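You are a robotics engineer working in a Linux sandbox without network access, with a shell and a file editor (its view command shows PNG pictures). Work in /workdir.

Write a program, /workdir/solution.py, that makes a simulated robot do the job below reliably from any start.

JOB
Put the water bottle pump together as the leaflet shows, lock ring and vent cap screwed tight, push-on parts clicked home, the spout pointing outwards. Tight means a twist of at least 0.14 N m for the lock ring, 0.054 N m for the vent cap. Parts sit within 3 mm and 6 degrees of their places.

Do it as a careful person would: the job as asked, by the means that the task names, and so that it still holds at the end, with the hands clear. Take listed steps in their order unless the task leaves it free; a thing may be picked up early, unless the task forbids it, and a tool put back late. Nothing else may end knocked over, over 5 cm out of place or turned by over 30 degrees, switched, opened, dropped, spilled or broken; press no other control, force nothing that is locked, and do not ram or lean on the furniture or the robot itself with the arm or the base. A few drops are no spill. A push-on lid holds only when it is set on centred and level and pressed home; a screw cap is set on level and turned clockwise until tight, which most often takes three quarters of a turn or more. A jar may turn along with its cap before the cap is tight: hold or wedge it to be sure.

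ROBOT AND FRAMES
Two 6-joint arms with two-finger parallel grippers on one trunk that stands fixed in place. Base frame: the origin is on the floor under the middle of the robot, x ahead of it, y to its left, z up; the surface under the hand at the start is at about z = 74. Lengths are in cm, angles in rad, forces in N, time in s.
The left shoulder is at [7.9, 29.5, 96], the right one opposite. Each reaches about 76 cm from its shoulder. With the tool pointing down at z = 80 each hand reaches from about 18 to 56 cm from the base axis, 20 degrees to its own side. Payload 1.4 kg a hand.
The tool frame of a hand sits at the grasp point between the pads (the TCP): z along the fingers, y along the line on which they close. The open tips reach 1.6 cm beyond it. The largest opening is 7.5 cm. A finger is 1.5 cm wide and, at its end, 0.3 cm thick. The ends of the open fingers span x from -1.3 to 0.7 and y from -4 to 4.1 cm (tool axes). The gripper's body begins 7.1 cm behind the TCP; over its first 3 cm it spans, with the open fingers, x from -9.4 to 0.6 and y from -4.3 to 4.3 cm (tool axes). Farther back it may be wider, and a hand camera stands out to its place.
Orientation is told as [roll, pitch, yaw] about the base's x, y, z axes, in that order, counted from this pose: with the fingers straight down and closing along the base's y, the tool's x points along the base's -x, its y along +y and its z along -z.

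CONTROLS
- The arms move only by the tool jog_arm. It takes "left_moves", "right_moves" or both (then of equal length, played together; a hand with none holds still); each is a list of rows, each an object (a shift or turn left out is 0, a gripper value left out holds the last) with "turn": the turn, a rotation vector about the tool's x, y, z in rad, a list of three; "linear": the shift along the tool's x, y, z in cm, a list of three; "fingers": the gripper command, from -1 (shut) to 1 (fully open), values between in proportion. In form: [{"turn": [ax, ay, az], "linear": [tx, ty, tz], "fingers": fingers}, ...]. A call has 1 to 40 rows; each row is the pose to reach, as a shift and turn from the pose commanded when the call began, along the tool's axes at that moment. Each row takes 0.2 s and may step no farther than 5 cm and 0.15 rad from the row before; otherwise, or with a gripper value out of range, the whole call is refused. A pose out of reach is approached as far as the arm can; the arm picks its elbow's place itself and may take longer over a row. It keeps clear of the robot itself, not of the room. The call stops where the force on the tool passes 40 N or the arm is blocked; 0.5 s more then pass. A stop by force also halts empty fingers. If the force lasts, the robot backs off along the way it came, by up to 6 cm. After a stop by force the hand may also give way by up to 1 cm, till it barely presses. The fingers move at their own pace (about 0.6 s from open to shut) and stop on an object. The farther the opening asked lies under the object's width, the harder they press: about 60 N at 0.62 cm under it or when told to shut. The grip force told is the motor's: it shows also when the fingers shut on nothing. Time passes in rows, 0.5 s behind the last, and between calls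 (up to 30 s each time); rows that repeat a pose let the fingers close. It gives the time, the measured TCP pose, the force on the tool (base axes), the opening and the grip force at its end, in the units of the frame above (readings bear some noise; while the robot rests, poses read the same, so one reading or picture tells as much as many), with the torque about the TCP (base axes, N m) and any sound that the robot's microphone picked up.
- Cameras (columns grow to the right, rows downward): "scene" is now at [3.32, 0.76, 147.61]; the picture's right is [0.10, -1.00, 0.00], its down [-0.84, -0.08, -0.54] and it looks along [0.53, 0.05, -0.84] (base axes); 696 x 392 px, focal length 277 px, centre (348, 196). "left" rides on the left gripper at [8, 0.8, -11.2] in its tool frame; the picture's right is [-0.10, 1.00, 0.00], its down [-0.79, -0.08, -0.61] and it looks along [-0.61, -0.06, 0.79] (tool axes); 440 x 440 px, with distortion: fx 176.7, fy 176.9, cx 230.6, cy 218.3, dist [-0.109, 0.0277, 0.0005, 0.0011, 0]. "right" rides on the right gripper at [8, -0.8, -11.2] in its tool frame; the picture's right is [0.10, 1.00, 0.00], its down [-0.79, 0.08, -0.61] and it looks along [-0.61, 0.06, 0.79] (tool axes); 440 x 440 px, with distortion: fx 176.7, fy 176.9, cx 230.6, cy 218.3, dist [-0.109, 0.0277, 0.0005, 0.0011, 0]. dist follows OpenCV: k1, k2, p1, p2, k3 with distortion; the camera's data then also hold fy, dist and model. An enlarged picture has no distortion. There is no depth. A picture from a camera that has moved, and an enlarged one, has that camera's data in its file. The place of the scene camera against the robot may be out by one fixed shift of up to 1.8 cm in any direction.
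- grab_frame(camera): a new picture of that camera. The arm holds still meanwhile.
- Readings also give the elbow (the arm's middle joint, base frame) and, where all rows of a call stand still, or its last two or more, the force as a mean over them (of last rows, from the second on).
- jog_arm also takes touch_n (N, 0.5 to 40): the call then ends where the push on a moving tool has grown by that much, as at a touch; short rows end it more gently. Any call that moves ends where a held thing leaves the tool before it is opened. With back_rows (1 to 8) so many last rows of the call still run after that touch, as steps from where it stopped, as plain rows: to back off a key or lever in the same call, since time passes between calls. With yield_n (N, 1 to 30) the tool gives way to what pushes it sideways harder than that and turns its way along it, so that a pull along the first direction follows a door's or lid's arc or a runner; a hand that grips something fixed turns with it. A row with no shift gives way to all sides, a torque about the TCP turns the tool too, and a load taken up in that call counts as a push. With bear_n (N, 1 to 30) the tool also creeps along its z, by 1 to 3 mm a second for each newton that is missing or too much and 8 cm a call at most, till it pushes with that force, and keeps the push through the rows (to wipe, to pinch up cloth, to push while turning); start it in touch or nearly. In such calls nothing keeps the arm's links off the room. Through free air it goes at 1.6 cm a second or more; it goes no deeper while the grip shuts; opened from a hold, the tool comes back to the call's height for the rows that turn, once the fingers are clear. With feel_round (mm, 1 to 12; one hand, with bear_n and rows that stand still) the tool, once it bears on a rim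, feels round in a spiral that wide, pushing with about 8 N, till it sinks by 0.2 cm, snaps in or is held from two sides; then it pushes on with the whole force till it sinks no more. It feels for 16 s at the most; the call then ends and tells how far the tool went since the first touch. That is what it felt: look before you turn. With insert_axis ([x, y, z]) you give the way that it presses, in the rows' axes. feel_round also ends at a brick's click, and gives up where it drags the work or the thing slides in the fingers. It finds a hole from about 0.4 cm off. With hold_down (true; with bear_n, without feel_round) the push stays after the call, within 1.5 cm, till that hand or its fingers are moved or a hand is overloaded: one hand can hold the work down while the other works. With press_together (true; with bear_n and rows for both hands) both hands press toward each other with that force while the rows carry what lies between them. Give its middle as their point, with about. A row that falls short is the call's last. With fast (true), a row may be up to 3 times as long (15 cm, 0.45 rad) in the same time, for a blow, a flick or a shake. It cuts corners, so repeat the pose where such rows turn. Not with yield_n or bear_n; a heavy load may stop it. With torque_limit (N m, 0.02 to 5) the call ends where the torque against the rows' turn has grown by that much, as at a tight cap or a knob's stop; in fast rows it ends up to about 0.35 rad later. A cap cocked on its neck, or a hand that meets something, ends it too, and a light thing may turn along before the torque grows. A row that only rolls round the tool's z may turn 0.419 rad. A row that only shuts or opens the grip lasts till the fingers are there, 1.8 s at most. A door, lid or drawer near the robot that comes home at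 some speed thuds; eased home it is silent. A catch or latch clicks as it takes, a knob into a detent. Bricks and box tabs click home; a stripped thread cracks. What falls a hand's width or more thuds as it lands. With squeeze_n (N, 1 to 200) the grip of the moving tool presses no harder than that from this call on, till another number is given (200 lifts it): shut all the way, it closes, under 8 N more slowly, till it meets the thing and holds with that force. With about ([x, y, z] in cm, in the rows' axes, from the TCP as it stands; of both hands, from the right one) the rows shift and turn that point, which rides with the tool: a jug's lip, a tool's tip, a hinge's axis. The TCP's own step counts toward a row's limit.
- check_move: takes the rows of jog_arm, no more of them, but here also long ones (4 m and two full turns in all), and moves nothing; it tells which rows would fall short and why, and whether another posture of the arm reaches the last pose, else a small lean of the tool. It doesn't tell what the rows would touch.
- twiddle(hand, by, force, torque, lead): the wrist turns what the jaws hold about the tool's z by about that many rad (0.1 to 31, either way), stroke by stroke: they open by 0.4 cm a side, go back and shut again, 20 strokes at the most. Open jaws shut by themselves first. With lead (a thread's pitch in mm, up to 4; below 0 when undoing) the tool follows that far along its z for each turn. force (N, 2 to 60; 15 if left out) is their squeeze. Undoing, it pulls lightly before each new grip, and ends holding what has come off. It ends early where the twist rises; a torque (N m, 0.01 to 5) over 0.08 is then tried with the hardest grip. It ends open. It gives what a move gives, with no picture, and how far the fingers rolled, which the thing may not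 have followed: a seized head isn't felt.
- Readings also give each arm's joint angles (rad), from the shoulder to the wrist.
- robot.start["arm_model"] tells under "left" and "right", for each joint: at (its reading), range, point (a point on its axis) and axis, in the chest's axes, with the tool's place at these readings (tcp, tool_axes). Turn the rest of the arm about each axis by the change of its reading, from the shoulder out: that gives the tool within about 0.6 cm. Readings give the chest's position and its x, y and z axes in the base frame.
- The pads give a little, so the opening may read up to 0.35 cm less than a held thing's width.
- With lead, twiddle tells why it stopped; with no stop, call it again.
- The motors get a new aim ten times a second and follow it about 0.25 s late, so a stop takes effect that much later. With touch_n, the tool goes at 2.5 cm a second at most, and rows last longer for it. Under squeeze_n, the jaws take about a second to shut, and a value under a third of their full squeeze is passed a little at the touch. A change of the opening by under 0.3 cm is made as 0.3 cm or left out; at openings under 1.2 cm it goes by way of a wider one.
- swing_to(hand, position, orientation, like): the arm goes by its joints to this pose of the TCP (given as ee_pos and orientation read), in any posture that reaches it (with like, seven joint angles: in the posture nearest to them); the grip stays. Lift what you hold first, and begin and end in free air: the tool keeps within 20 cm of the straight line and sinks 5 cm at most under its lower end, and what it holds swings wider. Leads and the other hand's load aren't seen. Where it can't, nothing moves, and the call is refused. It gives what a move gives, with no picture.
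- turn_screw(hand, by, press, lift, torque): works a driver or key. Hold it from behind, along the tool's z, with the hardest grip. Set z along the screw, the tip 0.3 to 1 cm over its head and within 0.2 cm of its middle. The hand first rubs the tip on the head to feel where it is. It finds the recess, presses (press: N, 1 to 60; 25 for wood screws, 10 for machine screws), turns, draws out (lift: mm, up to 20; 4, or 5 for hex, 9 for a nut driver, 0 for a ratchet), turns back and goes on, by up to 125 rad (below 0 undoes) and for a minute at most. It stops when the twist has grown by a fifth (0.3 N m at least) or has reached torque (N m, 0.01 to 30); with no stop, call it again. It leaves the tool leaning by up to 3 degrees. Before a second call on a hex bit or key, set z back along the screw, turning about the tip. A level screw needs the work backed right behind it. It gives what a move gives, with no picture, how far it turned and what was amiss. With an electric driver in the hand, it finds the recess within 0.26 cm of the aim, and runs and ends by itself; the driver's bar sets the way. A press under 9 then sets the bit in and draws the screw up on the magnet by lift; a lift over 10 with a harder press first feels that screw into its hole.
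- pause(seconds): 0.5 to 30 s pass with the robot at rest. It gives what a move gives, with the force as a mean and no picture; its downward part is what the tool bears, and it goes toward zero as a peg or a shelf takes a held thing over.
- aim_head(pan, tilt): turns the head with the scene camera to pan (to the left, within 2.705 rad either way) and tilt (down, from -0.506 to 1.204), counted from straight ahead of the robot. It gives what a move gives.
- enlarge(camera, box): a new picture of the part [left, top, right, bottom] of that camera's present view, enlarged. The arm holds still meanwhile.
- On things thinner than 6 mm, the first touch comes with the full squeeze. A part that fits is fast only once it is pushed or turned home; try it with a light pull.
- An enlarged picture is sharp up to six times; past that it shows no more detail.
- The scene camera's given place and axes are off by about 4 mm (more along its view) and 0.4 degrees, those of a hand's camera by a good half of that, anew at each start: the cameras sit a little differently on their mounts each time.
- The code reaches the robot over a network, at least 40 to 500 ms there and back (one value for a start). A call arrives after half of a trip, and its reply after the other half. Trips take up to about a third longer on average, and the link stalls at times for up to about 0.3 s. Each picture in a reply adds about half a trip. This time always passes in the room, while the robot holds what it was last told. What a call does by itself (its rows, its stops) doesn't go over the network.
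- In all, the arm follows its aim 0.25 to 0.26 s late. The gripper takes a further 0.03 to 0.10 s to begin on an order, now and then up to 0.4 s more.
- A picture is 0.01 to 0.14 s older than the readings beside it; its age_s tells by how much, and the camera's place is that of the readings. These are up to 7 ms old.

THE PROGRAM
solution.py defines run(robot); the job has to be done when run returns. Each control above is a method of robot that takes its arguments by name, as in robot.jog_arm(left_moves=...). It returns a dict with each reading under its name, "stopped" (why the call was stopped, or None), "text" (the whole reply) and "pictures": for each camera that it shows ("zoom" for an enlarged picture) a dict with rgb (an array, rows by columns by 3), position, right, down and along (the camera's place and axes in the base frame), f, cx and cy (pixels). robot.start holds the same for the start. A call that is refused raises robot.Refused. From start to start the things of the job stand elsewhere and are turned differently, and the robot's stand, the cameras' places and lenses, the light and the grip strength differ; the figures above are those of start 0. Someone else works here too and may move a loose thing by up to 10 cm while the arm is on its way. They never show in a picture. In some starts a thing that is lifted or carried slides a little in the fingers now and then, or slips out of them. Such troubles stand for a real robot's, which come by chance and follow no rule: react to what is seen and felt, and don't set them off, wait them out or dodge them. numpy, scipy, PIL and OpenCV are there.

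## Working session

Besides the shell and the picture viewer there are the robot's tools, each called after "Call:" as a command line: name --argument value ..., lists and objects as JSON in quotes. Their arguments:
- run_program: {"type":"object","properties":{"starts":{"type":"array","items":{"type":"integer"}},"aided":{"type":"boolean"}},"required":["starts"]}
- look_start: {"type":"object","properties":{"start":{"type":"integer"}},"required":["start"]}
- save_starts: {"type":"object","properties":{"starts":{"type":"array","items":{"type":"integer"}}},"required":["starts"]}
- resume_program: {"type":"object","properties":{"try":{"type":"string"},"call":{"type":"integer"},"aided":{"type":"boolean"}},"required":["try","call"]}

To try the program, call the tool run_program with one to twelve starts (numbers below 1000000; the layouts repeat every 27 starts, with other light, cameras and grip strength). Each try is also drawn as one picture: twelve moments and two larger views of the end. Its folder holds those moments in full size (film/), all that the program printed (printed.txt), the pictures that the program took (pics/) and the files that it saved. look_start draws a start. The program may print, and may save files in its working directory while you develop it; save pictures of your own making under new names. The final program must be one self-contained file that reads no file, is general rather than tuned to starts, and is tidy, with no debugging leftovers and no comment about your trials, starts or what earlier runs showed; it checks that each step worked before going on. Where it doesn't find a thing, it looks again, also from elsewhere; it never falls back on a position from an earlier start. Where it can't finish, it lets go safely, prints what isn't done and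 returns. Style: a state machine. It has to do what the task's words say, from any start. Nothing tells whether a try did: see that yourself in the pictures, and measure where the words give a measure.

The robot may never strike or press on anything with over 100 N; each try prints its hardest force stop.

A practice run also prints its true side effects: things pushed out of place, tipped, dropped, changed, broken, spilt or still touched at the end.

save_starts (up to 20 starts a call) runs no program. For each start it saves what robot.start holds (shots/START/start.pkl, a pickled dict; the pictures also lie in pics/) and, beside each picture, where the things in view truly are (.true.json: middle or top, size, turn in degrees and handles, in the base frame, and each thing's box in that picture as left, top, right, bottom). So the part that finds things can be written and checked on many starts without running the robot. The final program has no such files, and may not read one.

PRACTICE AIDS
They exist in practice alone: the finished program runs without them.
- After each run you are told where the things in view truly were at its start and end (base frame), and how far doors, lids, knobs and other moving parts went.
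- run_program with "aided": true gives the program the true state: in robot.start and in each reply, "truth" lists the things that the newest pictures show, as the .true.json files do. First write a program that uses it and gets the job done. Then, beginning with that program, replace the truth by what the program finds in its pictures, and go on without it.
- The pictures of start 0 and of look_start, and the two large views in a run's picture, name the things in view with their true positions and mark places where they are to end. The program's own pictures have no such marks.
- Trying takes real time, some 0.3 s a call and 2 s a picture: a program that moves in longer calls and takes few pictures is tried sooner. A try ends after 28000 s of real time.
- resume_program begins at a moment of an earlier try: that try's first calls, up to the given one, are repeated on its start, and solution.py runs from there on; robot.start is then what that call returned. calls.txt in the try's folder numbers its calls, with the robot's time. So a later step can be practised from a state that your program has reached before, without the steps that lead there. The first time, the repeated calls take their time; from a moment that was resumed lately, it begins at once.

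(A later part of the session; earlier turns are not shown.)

```bash
cd /workdir && cat -n src/l_fit.py
```

```text
     1	
     2	
     3	# ---------------------------------------------------------------- fitting parts
     4	
     5	PUSH_ON = (CAGE, PIPE, SPOUT, TOP)
     6	PUSHES = (16, 24, 30, 34)               # N
     7	TIGHT = {RING: 0.14, CAP: 0.054}        # N m
     8	THREAD_TURN = 6 * np.pi
     9	SLIPPING_GRIP = 23                      # N; the pads slip on a tight ring or cap before its thread suffers
    10	
    11	
    12	class Fitter(Bench):
    13	    """Sets parts on the pump, pushes them home and screws them tight."""
    14	
    15	    holder = None       # the arm that holds the pump
    16	    turned = 0.0        # how far the part that was set on last has been turned
    17	    mendings = 0        # how often it has been put right
    18	
    19	    def look_at_pump(self, camera):
    20	        return self.sight.look(camera, self.body, least=0.38) or self.sight.look(camera, self.body, reach=2.5)
    21	
    22	    def look_at_both(self, camera, part):
    23	        least = 0.33 if part.kind is SEAL and self.mendings else 0.45       # pressed into the neck, it lies in the shade
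    24	        return self.look_at_pump(camera) and self.sight.look(camera, part, least=least)
    25	
    26	    def inspect(self, arm, part):
    27	        """Looks at a part on the pump from where the hand is, and with the hand clear. Tells if it was seen."""
    28	        seen = False
    29	        if norm(arm.pose[:3, 3] - part.middle) < 8:
    30	            seen = self.look_at_both(arm, part)
    31	            self.withdraw(arm)
    32	        elif self.view([arm], part.middle, 22.0) is None:
    33	            raise Setback(f"the {part.kind.name} can't be looked at")
    34	        if self.look_at_both(arm, part) or seen:
    35	            return True
    36	        self.park(arm)      # the hand's shadow may be in the way
    37	        return self.look_at_both(self.sight.head, part)
    38	
    39	    def off_seat(self, part):
    40	        """How far the part is beside and above its seat, and how far it is tilted or turned."""
    41	        T = inv(self.body.pose @ part.kind.seat) @ part.pose
    42	        if part.kind is BALL:
    43	            return norm(apply(T, BALL.middle)[:2]), (apply(T, BALL.middle) - BALL.middle)[2], 0.0
    44	        return norm(T[:2, 3]), T[2, 3], angle_between(T[:3, 2], EZ) if part.kind.round else norm(rotvec(T[:3, :3]))
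    45	
    46	    # ------------------------------------------------------------ holding the pump
    47	
    48	    def hold(self, helper, kind):
    49	        """Stands the fingertips on the table, either side of one of the pump's arms, and grips that arm."""
    50	        if self.holder is None:
    51	            self.park(self.partner(helper))
    52	            grasp = self.holding(helper, kind, self.body.pose)
    53	            self.reach(self.body, grasp)
    54	            self.holder, helper.grasp = helper, grasp
    55	            tips = apply(helper.pose, (FINGER_EDGE, 0, TIP))
    56	            helper.bear(tips, 5)
    57	            helper.shut(200)
    58	            helper.bear(tips, 12)
    59	            self.body.loosen(variance(0.2, 0.2, 0, 0, 0, 0.05))
    60	            if abs(helper.width - grasp.width) > 0.4:
    61	                raise Setback("the pump isn't held")
    62	
    63	    def let_go(self):
    64	        helper, self.holder = self.holder, None
    65	        if helper is not None:
    66	            helper.open(helper.grasp.opening)
    67	            self.body.loosen(variance(0.2, 0.2, 0, 0, 0, 0.04))
    68	            self.lift(helper, helper.grasp.rise)
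    69	
    70	    # ------------------------------------------------------------ setting a part on
    71	
    72	    def approach(self, arm):
    73	        """Brings what the hand holds over its seat. Returns its seated pose in the body's frame."""
    74	        part = arm.load
    75	        room = self.work_room(arm, part.kind, self.body.pose)
    76	        ways = room and list(self.approaches(room, part.kind, inv(part.local), self.body.pose))
    77	        if not ways:
    78	            raise Setback(f"the {part.kind.name} can't be fitted as it is held")
    79	        place = min(ways, key=lambda way: way[0])[1]
    80	        self.travel(arm, arm.joints_for(lifted(self.body.pose @ place, part.kind.entry + 4) @ inv(part.local), 0.03))
    81	        return place
    82	
    83	    def land(self, arm, target):
    84	        """Lands the held part at the pose that target() gives from the latest pictures."""
    85	        part = arm.load
    86	        tilt, turn = (0.2, 0.2) if part.kind is BALL else (0.02, 0.05 if part.kind.round else 0.015)
    87	
    88	        def look():
    89	            if not self.look_at_pump(arm):
    90	                raise Lost(self.body)
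    91	            self.check_load(arm)
    92	            if not self.sight.look(arm, part, least=0.45):
    93	                raise Setback(f"the {part.kind.name} can't be seen in the hand")
    94	
    95	        look()
    96	        arm.slide_to(lifted(target(), 1.5) @ inv(part.local))
    97	        for attempt in range(5):
    98	            T = target()
    99	            if not arm.hover(T @ inv(part.local), T[:3, 3], 0.05 + 0.02 * attempt, tilt, turn) and attempt:
   100	                break
   101	            look()
   102	            if attempt == 0:
   103	                self.look_at_both(self.sight.head, part)
   104	        T = target()
   105	        arm.descend(T @ inv(part.local), T[:3, 3], creep=part.kind is RING)
   106	
   107	    def lower(self, arm, place, height):
   108	        """Sinks the held part, along the line of its seat, to this height over it."""
   109	        part, T = arm.load, self.body.pose @ place
   110	        for _ in range(4):
   111	            depth = self.off_seat(part)[1] - height
   112	            if depth > 0.1:
   113	                middle = lifted(T, height + max(depth - 1.3, 0))
   114	                arm.sink(middle @ inv(part.local), middle[:3, 3], min(depth, 1.3))
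   115	
   116	    def push(self, arm, point, forces=PUSHES):
   117	        """Pushes down harder and harder, until something clicks home."""
   118	        for force in forces:
   119	            if not self.link.clicked:
   120	                arm.bear(point, force)
   121	                arm.relax()
   122	
   123	    def hook(self, arm, place):
   124	        """Passes the lock ring's lip over the bellows, which it only just clears.
   125	
   126	        The tilted ring dips its low edge beside the bellows' top, is drawn against it, and levels about that edge."""
   127	        ring, bellows = arm.load, self.parts[BELLOWS]
   128	        side = arm.chain.axes[0, 2] * unit(cross(EZ, bellows.middle - arm.chain.points[0]))
   129	
   130	        def edge(past, depth):
   131	            return apply(bellows.pose, BELLOWS_TOP * EZ) + (past - LIP_RADIUS) * side - depth * EZ
   132	
   133	        def target(tilt, past, depth):
   134	            level = (self.body.pose @ place)[:3, :3]
   135	            R = rot(tilt * cross(side, EZ)) @ level
   136	            return pose(edge(past, depth) - R @ level.T @ (LIP * EZ - LIP_RADIUS * side), R)
   137	
   138	        def joints(tilt, past, depth, *moving):
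   139	            return arm.nearest(target(tilt, past, depth) @ inv(ring.local), edge(past, depth), np.isin(range(6), moving),
   140	                               np.array([1, 1, 0.3, 5, 5, 0]))[0]
   141	
   142	        for _ in range(4):
   143	            self.land(arm, lambda: target(0.22, -0.35, 0.22))
   144	            sinking = joints(0, 0, 0.4, 0, 1, 3, 4)[1] > arm.q[1] + 0.005       # or the edge would come up again
   145	            moving = (0, 1, 3, 4) if sinking else (0, 3, 4)
   146	            path = np.array([joints(0.22, past, 0.22, 0) for past in (-0.15, 0.05, 0.25, 0.35)]
   147	                            + [joints(tilt, min(0.35, 6 * tilt), 0.4, *moving) for tilt in np.linspace(0.2, 0, 11)])
   148	            path[:, 1] = np.maximum.accumulate(path[:, 1])
   149	            arm.follow(path)
   150	            T = target(0, 0, 0.9)
   151	            arm.sink(T @ inv(ring.local), T[:3, 3], 0.6)
   152	            self.look_at_both(arm, ring)
   153	            T = inv(bellows.pose) @ ring.pose
   154	            if T[2, 3] + LIP + LIP_RADIUS * norm(T[:2, 2]) < BELLOWS_TOP - 0.3:
   155	                return
   156	            arm.slide_to(lifted(arm.pose, 2.5))
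   157	        raise Setback("the lock ring catches on the bellows")
   158	
   159	    def leave(self, arm):
   160	        """Lets the part go where it is on the pump; all but the push-on parts then drop into place."""
   161	        part = arm.load
   162	        T, kind = part.pose, part.kind
   163	        if kind not in PUSH_ON:
   164	            T = lifted(self.body.pose @ kind.seat, kind.thread)
   165	        in_neck = kind is CAGE and apply(inv(self.body.pose) @ arm.pose, TIP * EZ)[2] < NECK + 0.25
   166	        self.release(arm, 0.6 if in_neck else 1.2)      # fingers that open in the neck would jam there
   167	        part.put(T, self.body, variance(0.12, 0.12, 0.4, 0.06, 0.06, 0.05))
   168	
   169	    def engage(self, arm, place):
   170	        """Lands the held part on its peg, again and again until it sinks onto it."""
   171	        kind = arm.load.kind
   172	
   173	        def engaged():
   174	            return kind is CAGE or self.off_seat(arm.load)[1] < kind.entry - 0.3
   175	
   176	        for _ in range(4):
   177	            self.land(arm, lambda: lifted(self.body.pose @ place, kind.entry))
   178	            self.lower(arm, place, kind.entry - 0.6)
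   179	            if not engaged():
   180	                arm.rub(arm.load.pose[:3, 3], 2.0)
   181	            if engaged():
   182	                return
   183	            arm.slide_to(lifted(arm.pose, 2.0))
   184	        raise Setback(f"the {kind.name} doesn't go onto its peg")
   185	
   186	    def set_on(self, arm):
   187	        """Puts what the hand holds on the pump; a push-on part is pushed home."""
   188	        part, self.link.clicked, self.turned = arm.load, False, 0.0
   189	        kind = part.kind
   190	        if kind.brace and kind is not RING:
   191	            self.hold(self.partner(arm), kind)
   192	        place = self.approach(arm)
   193	        if kind is RING:
   194	            self.hook(arm, place)
   195	            self.lower(arm, place, 1.4)
   196	        elif kind in (*PUSH_ON, CAP):
   197	            self.engage(arm, place)
   198	        else:
   199	            self.land(arm, lambda: lifted(self.body.pose @ place, kind.entry))
   200	        if kind is BELLOWS:
   201	            self.lower(arm, place, 0.0)
   202	        if kind in PUSH_ON:
   203	            arm.shut(200)
   204	            self.push(arm, part.pose[:3, 3])
   205	        self.leave(arm)
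   206	
   207	    def press(self, arm, part):
   208	        """Presses on the top of a part that stands proud, with the fingertips; those for the seal straddle the boss."""
   209	        kind, at = part.kind, self.body.pose
   210	        if kind.brace:
   211	            self.hold(self.partner(arm), kind)
   212	        top = (kind.bulk[kind.bulk[:, 0] == 0, 2].max() + max(self.off_seat(part)[1], 0)) * EZ
   213	        tool = tip_at(top, tool_axes(np.pi, kind.lean))
   214	        ways = list(self.approaches(self.work_room(arm, kind, at) or self.room(arm), kind, tool, at))
   215	        if not ways:
   216	            raise Setback(f"the {kind.name} can't be reached")
   217	        place = min(ways, key=lambda way: way[0] + self.whim * self.chance.random())[1]
   218	        grasp = Grasp(arm, at, at @ place @ tool, 0.0, self.body.columns()[:, 3].max())
   219	        grasp.opening = 2.3 if kind is SEAL else 0.0
   220	        self.reach(self.body, grasp)
   221	        self.push(arm, apply(arm.pose, TIP * EZ), (24, 32, 36) if kind in PUSH_ON else (5,))
   222	        part.attach(kind.seat, self.body, variance(0.12, 0.12, 0.4, 0.06, 0.06, 0.1))
   223	
   224	    def centre(self, arm, seal):
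   225	        """Shuts the fingers lightly on a seal that hangs on the neck's rim, so that it drops in when they open."""
   226	        at, T = self.body.pose, inv(self.body.pose) @ seal.pose
   227	        overhang = azimuth(at[:3, :3] @ (T[:3, 3] - 2 * T[:3, 2]))
   228	        hands = [tip_at(apply(at, (NECK + 0.2) * EZ), tool_axes(overhang + t))
   229	                 for off in (0, 0.3, -0.3, 0.6, -0.6, 1, -1) for t in (off + np.pi / 2, off - np.pi / 2)]
   230	        room = self.room(arm, [self.body])
   231	        for hand in hands:
   232	            grasp = Grasp(arm, at, hand, SEAL.width + 0.6, TABLE + NECK + 1)
   233	            if standing(room, grasp, hand) is not None:
   234	                self.reach(self.body, grasp)
   235	                arm.shut(SEAL.squeeze)
   236	                arm.open(grasp.opening)
   237	                self.body.loosen(variance(0.5, 0.5, 0, 0, 0, 0.05))
   238	                seal.attach(SEAL.seat, self.body, variance(0.12, 0.12, 0.6, 0.08, 0.08, 0.1))
   239	                return
   240	        raise Setback("the seal ring can't be reached")
   241	
   242	    # ------------------------------------------------------------ screwing
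   243	
   244	    def stroke(self, arm, part, lean, first, last, grip):
   245	        """Turns to the first yaw, grips the part with that force, turns to the last yaw and opens. Returns the twist."""
   246	        centre = part.pose[:3, 3] + (part.kind.hold - TIP) * EZ
   247	        arm.circle(centre, lean, first)
   248	        if grip:
   249	            arm.shut(grip)
   250	            if abs(arm.width - part.kind.width) > 0.4:
   251	                raise Setback(f"the fingers miss the {part.kind.name}")
   252	        start = tool_yaw(arm.pose)
   253	        arm.circle(centre, lean, last, 3.0 * bool(grip))
   254	        twist = abs(arm.q - arm.aim)[5] * STIFFNESS[5] / 100
   255	        self.turned += bool(grip) * wrap(start - tool_yaw(arm.pose))
   256	        arm.relax(min(part.kind.width + part.kind.play, OPENING))
   257	        return twist
   258	
   259	    def point_outwards(self, arm, spout):
   260	        self.hold(self.partner(arm), SPOUT)
   261	        self.reach(self.body, Grasp(arm, self.body.pose, spout.pose @ from_above(SPOUT), SPOUT.width, TABLE + PUMP_TOP))
   262	        self.stroke(arm, spout, SPOUT.lean, tool_yaw(arm.pose), azimuth(-self.body.pose[:3, 0]), SLIPPING_GRIP)
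   263	        spout.attach(SPOUT.seat, self.body, variance(0.05, 0.05, 0.05, 0.02, 0.02, 0.15))
   264	
   265	    def screw(self, arm, part):
   266	        """Turns the ring or cap down its thread. Tells if the twist showed, stroke after stroke, that it is tight."""
   267	        kind = part.kind
   268	        self.hold(self.partner(arm), kind)
   269	        grasp, lean, yaws = self.turning(arm, kind, self.body.pose)
   270	        if len(yaws) < 4:
   271	            raise Setback(f"no room to turn the {kind.name}")
   272	        self.reach(self.body, grasp)
   273	        twists = [self.stroke(arm, part, lean, yaws[0], yaws[-1], grip=0) for _ in range(2)]
   274	        plenty, running = max(self.turned + 6, 1.7 * THREAD_TURN), 2 if kind is RING else 3
   275	        while self.turned < plenty:
   276	            firmer = float(np.interp(self.turned - THREAD_TURN, (4, 8), (1, 1.35)))     # if the pads slip too soon
   277	            twists.append(self.stroke(arm, part, lean, yaws[0], yaws[-1], firmer * SLIPPING_GRIP))
   278	            part.local[2, 3] = kind.seat[2, 3] + kind.thread * max(1 - self.turned / THREAD_TURN, 0)
   279	            if len(twists) > 4 and self.turned > THREAD_TURN:
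   280	                if min(twists[-running:]) > np.median(twists[:-running]) + 1.5 * TIGHT[kind]:
   281	                    return True
   282	        return False
```

```bash
cd /workdir && cat -n src/m_job.py; cat exp/dev.py; cat plansim.py
```

```text
     1	
     2	
     3	# ---------------------------------------------------------------- the job
     4	
     5	PATIENCE = 45       # states gone through for one part before giving up
     6	
     7	
     8	class Job(Fitter):
     9	    """The state machine: each state does one thing and returns the next state.
    10	
    11	    wake -> survey -> fetch -> fit -> check [-> tighten] -> advance -> survey ... -> finish
    12	    A check that fails leads to mend, a setback anywhere to recover, and too many of them to give_up."""
    13	
    14	    def __init__(self, robot):
    15	        super().__init__(robot)
    16	        self.troubles = (Setback, robot.Refused, ValueError)
    17	        self.todo, self.uncalibrated = list(STEPS), list(self.arms)
    18	        self.worker, self.visits = None, 0
    19	
    20	    @property
    21	    def part(self):
    22	        return self.parts[self.todo[0]]
    23	
    24	    def work(self, state):
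    25	        while state is not None:
    26	            self.visits += 1
    27	            try:
    28	                state = state() if self.visits <= PATIENCE else self.give_up()
    29	            except self.troubles as trouble:
    30	                print(f"{state.__name__}: {trouble}")
    31	                self.whim = min(self.whim + 0.7, 3.0)
    32	                state = self.recover
    33	
    34	    def wake(self):
    35	        """Clears the view, finds the parts and learns the arms' errors."""
    36	        for arm in self.arms:
    37	            arm.follow([arm.home], OPENING)
    38	        self.sight.find()
    39	        self.uncalibrated = [arm for arm in self.uncalibrated if not self.calibrate(arm)]
    40	        return self.survey
    41	
    42	    def survey(self):
    43	        """Checks where things are, and searches for the pump and the next part if they have gone."""
    44	        for arm in self.arms:
    45	            self.park(arm)
    46	        self.sight.find()
    47	        for part in (self.body, self.dish if self.part.parent is self.dish else self.part):
    48	            if not part.known and not self.seek(part):
    49	                raise Setback(f"the {part.kind.name} is nowhere to be seen")
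    50	        if self.uncalibrated and self.whim > 0:
    51	            self.calibrate(self.uncalibrated.pop())
    52	            return self.survey
    53	        return self.fetch
    54	
    55	    def fetch(self):
    56	        """Gets the pump to a place where the step can be done, and the part into the hand that does it."""
    57	        workers = self.station(self.part.kind)
    58	        if workers and self.part.parent is self.body:
    59	            self.worker = workers[0]
    60	            return self.check
    61	        self.worker = workers and self.bring(self.part, workers)
    62	        return self.fit if self.worker else self.survey
    63	
    64	    def fit(self):
    65	        self.set_on(self.worker)
    66	        return self.check
    67	
    68	    def check(self):
    69	        """Looks whether the part sits in its place."""
    70	        part, kind = self.part, self.part.kind
    71	        seen = self.inspect(self.worker, part)
    72	        beside, above, tilt = self.off_seat(part)
    73	        if kind in PUSH_ON and self.link.clicked:
    74	            if kind is SPOUT and seen and tilt > 0.07:
    75	                self.point_outwards(self.worker, part)
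    76	                return self.check
    77	            return self.advance
    78	        if kind.thread and self.turned > 1:
    79	            return self.tighten
    80	        if not seen and kind is SEAL and not self.mendings:
    81	            return self.mend
    82	        if not seen:
    83	            part.forget()
    84	            raise Lost(part)
    85	        if beside > 0.28 or tilt > 0.09 or not -0.4 < above < kind.thread + 0.28:
    86	            return self.mend
    87	        if kind.thread:
    88	            return self.tighten
    89	        return self.mend if kind in PUSH_ON and self.mendings < 2 else self.advance
    90	
    91	    def tighten(self):
    92	        """Screws the part until it resists; without that sign, it has to look seated after plenty of turns."""
    93	        part = self.part
    94	        resisted = self.screw(self.worker, part)
    95	        self.withdraw(self.worker)
    96	        self.body.loosen(variance(0.4, 0.4, 0, 0, 0, 0.06))
    97	        part.loosen(variance(0, 0, 0.3, 0, 0, 0))
    98	        seen = self.look_at_both(self.worker, part)
    99	        above = self.off_seat(part)[1] if seen else 0.0
   100	        if above < 0.65 * part.kind.thread + 0.05 and (resisted or (seen and self.turned > 2 * THREAD_TURN)):
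   101	            return self.advance
   102	        self.mendings += 1
   103	        return self.tighten if self.mendings < 6 else self.give_up
   104	
   105	    def mend(self):
   106	        """Presses a part that stands proud, and takes one that is out of place up again."""
   107	        part, kind = self.part, self.part.kind
   108	        beside, above, tilt = self.off_seat(part)
   109	        self.mendings += 1
   110	        if self.mendings % 4 == 0:
   111	            part.forget()
   112	            raise Lost(part)
   113	        if kind is SEAL and above > 0.9:
   114	            self.centre(self.worker, part)
   115	            return self.check
   116	        if kind is SEAL or (kind in (*PUSH_ON, BELLOWS) and beside < 0.3 and tilt < 0.09 and self.mendings % 4 < 3):
   117	            self.press(self.worker, part)
   118	            return self.check
   119	        self.withdraw(self.worker)
   120	        self.let_go()
   121	        self.worker = self.bring(part, [self.worker])
   122	        return self.fit if self.worker else self.survey
   123	
   124	    def advance(self):
   125	        """Counts the part as fitted, and clears the hands."""
   126	        part = self.part
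   127	        if part.kind not in (BELLOWS, SPOUT):
   128	            part.attach(part.kind.seat, self.body, variance([0.03] * 3, [0.01] * 3))
   129	        self.body.fitted.append(part)
   130	        self.todo.pop(0)
   131	        self.link.clicked, self.link.berth = False, 0.0
   132	        self.turned, self.visits, self.mendings, self.whim = 0.0, 0, 0, 0.0
   133	        self.withdraw(self.worker)
   134	        self.park(self.worker)
   135	        self.let_go()
   136	        return self.survey if self.todo else self.finish
   137	
   138	    def recover(self):
   139	        """Gets both hands clear and empty."""
   140	        if self.sight.table is None:
   141	            return self.wake
   142	        for arm in self.arms:
   143	            part = arm.load
   144	            if part is not None and part.upright and self.body.known and part is not self.body:
   145	                beside, above, _ = self.off_seat(part)
   146	                if beside < 0.5 and above < part.kind.entry - 0.3:
   147	                    self.leave(arm)
   148	        for arm in sorted(self.arms, key=lambda arm: (arm is self.holder, -arm.pose[2, 3])):
   149	            with contextlib.suppress(Setback):      # the other arm may have to make way first
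   150	                if arm is self.holder:
   151	                    self.let_go()
   152	                self.withdraw(arm)
   153	                self.park(arm)
   154	        for arm in self.arms:
   155	            self.withdraw(arm)
   156	        for arm in sorted(self.arms, key=lambda arm: arm.load is not None):
   157	            if arm.load is not None:
   158	                self.sight.find()
   159	                self.put_away(arm)
   160	            self.park(arm)
   161	        if self.todo and self.whim > 1 and self.part.parent is None:        # it may have been mistaken
   162	            self.part.forget()
   163	        return self.survey if self.todo else self.finish
   164	
   165	    def finish(self):
   166	        for arm in self.arms:
   167	            self.park(arm)
   168	        print("The pump is put together.")
   169	
   170	    def give_up(self):
   171	        try:
   172	            self.recover()
   173	        except self.troubles as trouble:
   174	            print(f"give_up: {trouble}")
   175	        print("Not done: " + (", ".join(kind.name for kind in self.todo) or "clearing the hands"))
   176	
   177	
   178	def run(robot):
   179	    job = Job(robot)
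   180	    job.work(job.wake)


import pickle,time,traceback,os,builtins
np.set_printoptions(precision=2,suppress=True,linewidth=200)
LIMIT=1800
KEEP=False
REAL=4800
TROUBLES=4
class Dev:
    def __init__(s): s.f=open('log.txt','w'); s.n=0; s.k=0; s.t=0; s.truth={}; s.rec=[]; s.t0=time.time(); s.made=0; s.job=None
D=None
def log(*a): D.f.write('[%d %.0f] '%(D.n,D.t)+' '.join(str(x) for x in a)+'\n'); D.f.flush()
class TooLong(BaseException): pass
_call=Link.call
def call(self,name,**k):
    D.made+=1
    if D.made>LIMIT or time.time()-D.t0>REAL: raise TooLong()
    r=_call(self,name,**k); D.n+=1; D.t=r.get('time_s',D.t)
    for t in r.get('truth') or []: D.truth[t['name']]=t
    if 'left_ee_pos' in r:
        D.rec.append((D.n,name,{a:b for a,b in k.items() if not a.endswith('moves')},{a:b for a,b in r.items() if a not in('pictures','truth')},[(a.aim.copy(),a.q.copy(),a.pose) for a in self.arms]))
        extra=[l for l in r['text'].split('\n') if l.strip() and not l.startswith(('time_s','left_','right_','left joints','right joints','chest','head pan','truth','stops so far'))]
        if r['stopped'] or extra: log('   REPLY',name,r['stopped'],' | '.join(extra)[:300])
    return r
Link.call=call
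_standing=standing
def standing(*a):
    if time.time()-D.t0>REAL: raise TooLong()
    return _standing(*a)
def overlay(view,things,screens,label,size=260):
    im=(255*(view.rgb[:,:,::-1]/255.)**.75).astype(np.uint8); L=Outline(view,things,screens)
    u=np.vstack([view.project(things[0][1][:3,3])[None],L.pixels]); c=(u.min(0)+u.max(0))/2; w=max((u.max(0)-u.min(0)).max()/2*1.15+10,50)
    s=size/(2*w)*(1 if view.camera.side=='scene' else -1); M=np.array([[s,0,size/2-s*c[0]],[0,s,size/2-s*c[1]]])
    im=cv2.warpAffine(im,M,(size,size),flags=cv2.INTER_CUBIC if abs(s)>1 else cv2.INTER_AREA)
    for p in L.pixels@M[:,:2].T+M[:,2]: cv2.circle(im,tuple((p*16).round().astype(int).tolist()),6,(0,255,0),-1,cv2.LINE_AA,4)
    cv2.putText(im,label,(3,12),0,.42,(0,255,255),1,cv2.LINE_AA); os.makedirs('ov',exist_ok=True); cv2.imwrite('ov/%03d.jpg'%D.k,im)
_fit=Sight.fit
def fit_(self,view,part,reach=0.):
    f=_fit(self,view,part,reach); D.k+=1; d=gap(f.T,part.pose); D.fit=f
    log('  fit#%d'%D.k,view.camera.side[0],part.kind.name,'%.2f'%f.score,f.count,d[:3],np.degrees(d[3:]).round(1))
    overlay(view,[(s,f.T@a) for s,a in part.shapes()],self.screens(view.camera,part),'%d %s %s %.2f'%(D.k,view.camera.side[0],part.kind.name,f.score))
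    if KEEP or f.score<.55:
        v={k:x for k,x in view.__dict__.items() if k not in('camera','planes','directed')}
        pickle.dump((v,view.camera.side,part.kind.name,part.pose,f.T,[(k.name,a) for k,a in part.members()],[(a.pose,a.width) for a in self.link.arms]),open('ov/%03d.pkl'%D.k,'wb'))
    return f
Sight.fit=fit_
def show(x): return x.kind.name if isinstance(x,Part) else x.side if isinstance(x,(Arm,Head)) else '%s %.2f'%(x.arm.side,x.slant) if isinstance(x,Grasp) else x.name if isinstance(x,Kind) else '%.2f'%x if isinstance(x,float) else str(x) if isinstance(x,(bool,np.bool_)) else ' '.join(map(show,x)) if isinstance(x,(list,tuple)) and len(x)<4 else ''
def traced(cls,*names,after=False):
    for name in names:
        def wrap_(fn,name):
            def g(self,*a,**k):
                if not after: log(' '+name,*map(show,a))
                r=fn(self,*a,**k)
                if after: log(' '+name,*map(show,a),'->',show(r))
                return r
            g.__name__=name
            return g
        setattr(cls,name,wrap_(getattr(cls,name),name))
traced(Job,'drag','take','put_down','move','hold','let_go','land','hook','hand_over','push','leave','press','seek','put_away','point_outwards','centre','engage')
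_lower=Job.lower
def lower_(self,arm,place,h):
    _lower(self,arm,place,h); log(' lowered to %.2f: beside %.2f above %.2f tilt %.3f'%(h,*self.off_seat(arm.load)),'F',arm.wrench[:3].round())
Job.lower=lower_
_push=Job.push
def push_(self,arm,*a):
    _push(self,arm,*a)
    if arm.load: log(' pushed: beside %.2f above %.2f tilt %.3f'%self.off_seat(arm.load))
Job.push=push_
_rub=Arm.rub
def rub_(self,*a):
    _rub(self,*a); log(' rubbed: beside %.2f above %.2f tilt %.3f'%Job.off_seat(D.job,self.load))
Arm.rub=rub_
traced(Job,'station','inspect','calibrate',after=True)
traced(Sight,'search','calibrate_lens',after=True)
_stroke=Job.stroke
def stroke_(self,*a,**k):
    r=_stroke(self,*a,**k); log(' stroke %.2f@%.1f'%(r,self.turned)); return r
Job.stroke=stroke_
_tinted=Sight.tinted
def tinted_(self,*a):
    r=_tinted(self,*a)
    if not r: log('  NOT TINTED')
    return r
Sight.tinted=tinted_
def miss_of(arm,T,point):
    return np.r_[apply(arm.pose@inv(T),point)-point,np.degrees(gap(arm.pose,T)[3:])]
_hover=Arm.hover
def hover_(self,T,point,*a,**k):
    n=D.n; r=_hover(self,T,point,*a,**k); q,m=self.nearest(T,point,np.arange(6)==1,np.ones(6))
    log('  hover',self.side[0],D.n-n,'calls; miss',m[:3],np.degrees(m[3:]).round(1),'up %.0f'%(1000*(q[1]-self.q[1])),'lag',((self.aim-self.q)*1000).round().astype(int)); return r
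Arm.hover=hover_
_desc=Arm.descend
def desc_(self,T,point,*a,**k):
    r=_desc(self,T,point,*a,**k); log('  descend',miss_of(self,T,point),'F',self.wrench.round()); return r
Arm.descend=desc_
def checkpoint(job,name):
    r,tr=job.link.robot,job.troubles; job.link.robot=job.troubles=None
    class P(pickle.Pickler):
        def persistent_id(s,o): return o.name if isinstance(o,Kind) else ('cls',o.__name__) if isinstance(o,type) and globals().get(o.__name__) is o else None
    os.makedirs('cp',exist_ok=True); tb=job.sight.table
    if tb is not None: cells=tb.cells; tb.cells=cells.astype(np.float32); tb.wall_distance=tb.wall_distance.astype(np.float32)
    with open('cp/%s.pkl'%name,'wb') as f: P(f).dump((job,D.n))
    if tb is not None: tb.cells=cells
    job.link.robot,job.troubles=r,tr
def restore(robot,path):
    kinds={k.name:k for k in (BODY,DISH,*STEPS)}
    class U(pickle.Unpickler):
        def persistent_load(s,i): return kinds[i] if isinstance(i,str) else globals()[i[1]]
    job,D.n=U(open(path,'rb')).load(); job.link.robot=robot; job.troubles=(Setback,getattr(robot,'Refused',Setback),ValueError); return job
def state_(name):
    fn=getattr(Job,name)
    def g(self):
        D.job=self
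        if name in('survey','fetch','fit','check','tighten','mend','recover'): checkpoint(self,'%d_%s'%(D.n,name))
        log('STATE',name,self.todo[0].name if self.todo else '','real %.0f'%(time.time()-D.t0))
        try: r=fn(self)
        except Exception as e:
            log('TROUBLE',repr(e),' < '.join(f.name for f in traceback.extract_tb(e.__traceback__)[::-1] if f.name!='g')[:150])
            if not isinstance(e,Setback): log(traceback.format_exc())
            D.troubles=getattr(D,'troubles',[])+[self.todo[0].name if self.todo else '']
            if D.troubles.count(D.troubles[-1])>TROUBLES: raise TooLong()
            raise
        if name in('check','tighten') and self.part.known: log(' off seat %.2f %.2f %.3f'%self.off_seat(self.part),'clicked',self.link.clicked)
        if name=='wake': log(' parts',[(p.kind.name.split()[-1],p.middle[:2].round().astype(int).tolist() if p.known else None) for p in self.parts.values()])
        return r
    g.__name__=name; setattr(Job,name,g)
for _n in 'wake survey fetch fit check tighten mend advance recover finish give_up'.split(): state_(_n)
def dev_run(robot,fn):
    global D
    D=Dev()
    for t in robot.start.get('truth') or []: D.truth[t['name']]=t
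    try: fn(robot)
    except BaseException: log(traceback.format_exc()); print('EXC',traceback.format_exc()[-300:])
    pickle.dump(D.rec,open('rec.pkl','wb')); log('real %.0f s'%(time.time()-D.t0))
_run=run
def main(robot): _run(robot)
def run(robot): dev_run(robot,main)
import glob,sys,json,pickle,time,traceback
exec(compile(''.join(open(f).read() for f in sorted(glob.glob('/workdir/src/*.py'))),'all','exec'),globals())
np.set_printoptions(precision=2,suppress=True,linewidth=200)
cv2.setNumThreads(1)
class Fake:
    class Refused(Exception): pass
    def __init__(s,n): s.start=pickle.load(open('/workdir/shots/%d/start.pkl'%n,'rb'))
    def aim_head(s,**k): return {}
    def grab_frame(s,camera): return s.start
    def enlarge(s,camera,box): return {'pictures':{'zoom':s.start['pictures']['scene']}}
LOG=[]
def follow(s,path,width=None,strains=None,**o):
    s.q=np.array(path[-1]); s.aim=s.q+s.way*.02
    if width is not None: s.width=width; s.grip_force=0
Arm.follow=follow
Arm.hover=lambda s,*a,**k: False
def descend(s,T,point):
    q=s.joints_for(T,0.0)
    if q is None: raise Setback('descend out of reach')
    follow(s,[q])
Arm.descend=descend
Arm.sink=lambda s,T,p,d: follow(s,[s.joints_for(lifted(s.pose,-d),-1)])
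def bear(s,p,f): s.link.clicked|=f>15
Arm.bear=bear
def relax(s,width=None):
    s.strain=np.zeros(6)
    if width: s.width=width; s.grip_force=0
Arm.relax=relax
Arm.rub=lambda *a: None
def open_(s,w): s.width=min(w,OPENING); s.grip_force=0
Arm.open=open_
def shut(s,f): s.width=s.load and s.width or s.expect; s.grip_force=20
Arm.shut=shut
_reach=Hands.reach
def reach(s,part,g): g.arm.expect=g.width; _reach(s,part,g)
Hands.reach=reach
Sight.look=lambda *a,**k: True
Sight.find=lambda s: None
def hook(s,arm,place): s.land(arm,lambda: lifted(s.body.pose@place,3))
Fitter.hook=hook
_stroke=Fitter.stroke
def stroke(s,arm,part,lean,a,b,grip):
    t=s.turned; _stroke(s,arm,part,lean,a,b,grip); s.turned=t+6 if grip else 0
    return float(s.turned>THREAD_TURN)
Fitter.stroke=stroke
def note(name,fmt):
    fn=getattr(Job,name)
    def g(s,*a,**k): LOG.append(fmt(s,*a,**k)); return fn(s,*a,**k)
    setattr(Job,name,g)
short=lambda k:k.name.split()[-1] if k is not SEAL else 'seal'
note('take',lambda s,p,g:'%s:%s%s'%(short(p.kind),g.arm.side[0].upper(),'(%.1f)'%g.slant if g.slant else ''))
note('put_down',lambda s,a,T:'->(%d,%d,%d)'%(*T[:2,3],np.degrees(azimuth(T[:3,0]))))
_drag=Job.drag
def drag(s,p):
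    T=p.pose; f=p.forget; p.forget=lambda: None; _drag(s,p); del p.forget
    a=min(s.arms,key=lambda a:norm(a.pose[:3,3]-p.middle)); LOG.append('drag%s'%a.side[0]); p.rest(pose(-8*unit((p.middle-a.chain.points[0])*(1,1,0)))@T)
Job.drag=drag
note('advance',lambda s:'|')
_screw=Job.screw
def screw(s,arm,part): LOG.append('span%.1f'%np.ptp(s.turning(arm,part.kind,s.body.pose)[2])); return _screw(s,arm,part)
Job.screw=screw
def build(n,seed=0):
    rng=np.random.default_rng(n+1000*seed); J=Job(Fake(n)); T={}
    for c in ('scene','left','right'):
        for t in json.load(open('/workdir/shots/%d/pics/000_%s.true.json'%(n,c)))['things']: T[t['name']]=t
    view=J.sight.survey()
    for k,p in J.parts.items():
        if k is BALL: continue
        t=T.get('small dish',T.get('valve ball')) if k is DISH else T[k.name]; c=np.array(t['centre']); yaw=np.radians(t['yaw'])
        if k is PIPE:
            f=J.sight.identify(view,p,c,J.sight.screens(J.sight.head))
            R=set_down(k,f.T)[:3,:3] if f.score>.5 and abs(f.T[2,2])<.5 and not seed else rot(rng.uniform(0,6.3)*EZ)@k.lying[0][:3,:3]; z=k.lying[0][2,3]
        elif k is SPOUT: L=k.lying[rng.integers(2)]; R=rot(yaw*EZ)@L[:3,:3]; z=L[2,3]
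        else: R=rot(yaw*EZ); z=0
        p.rest(pose((*(c-R@k.middle)[:2],TABLE+z),R))
    J.sight.table.account_for(view,[p for p in J.parts.values() if p.parent is None])
    for a in J.arms: follow(a,[a.home],OPENING)
    J.uncalibrated=[]
    return J
def shove(J,p,rng):
    spots,clear=J.free_spots(p); d=np.linalg.norm(spots-p.middle,axis=1); ok=np.flatnonzero((clear>p.kind.radius+1)&(d>6)&(d<10))
    if len(ok): p.rest(pose((spots[rng.choice(ok)]-p.middle)*(1,1,0))@p.pose)
if __name__=='__main__':
    seed=int(sys.argv[1])
    for n in map(int,sys.argv[2:]):
        LOG.clear(); J=build(n,seed); t=time.process_time(); rng=np.random.default_rng(seed*100+n)
        if seed:
            for k in (BODY,*STEPS):
                if k is not BALL and rng.random()<.3: shove(J,J.parts[k],rng)
        print_=print
        def print(*a): LOG.append('\n   !! '+' '.join(map(str,a))+'\n  ') if 'put together' not in a[0] else None
        PATIENCE=20
        try: J.work(J.survey)
        except Exception: LOG.append(traceback.format_exc())
        del print
        print('%d body(%d,%d) %.0fs %s:'%(n,*build(n).body.pose[:2,3],time.process_time()-t,'DONE' if not J.todo else 'FAIL'),*LOG,flush=True)
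```

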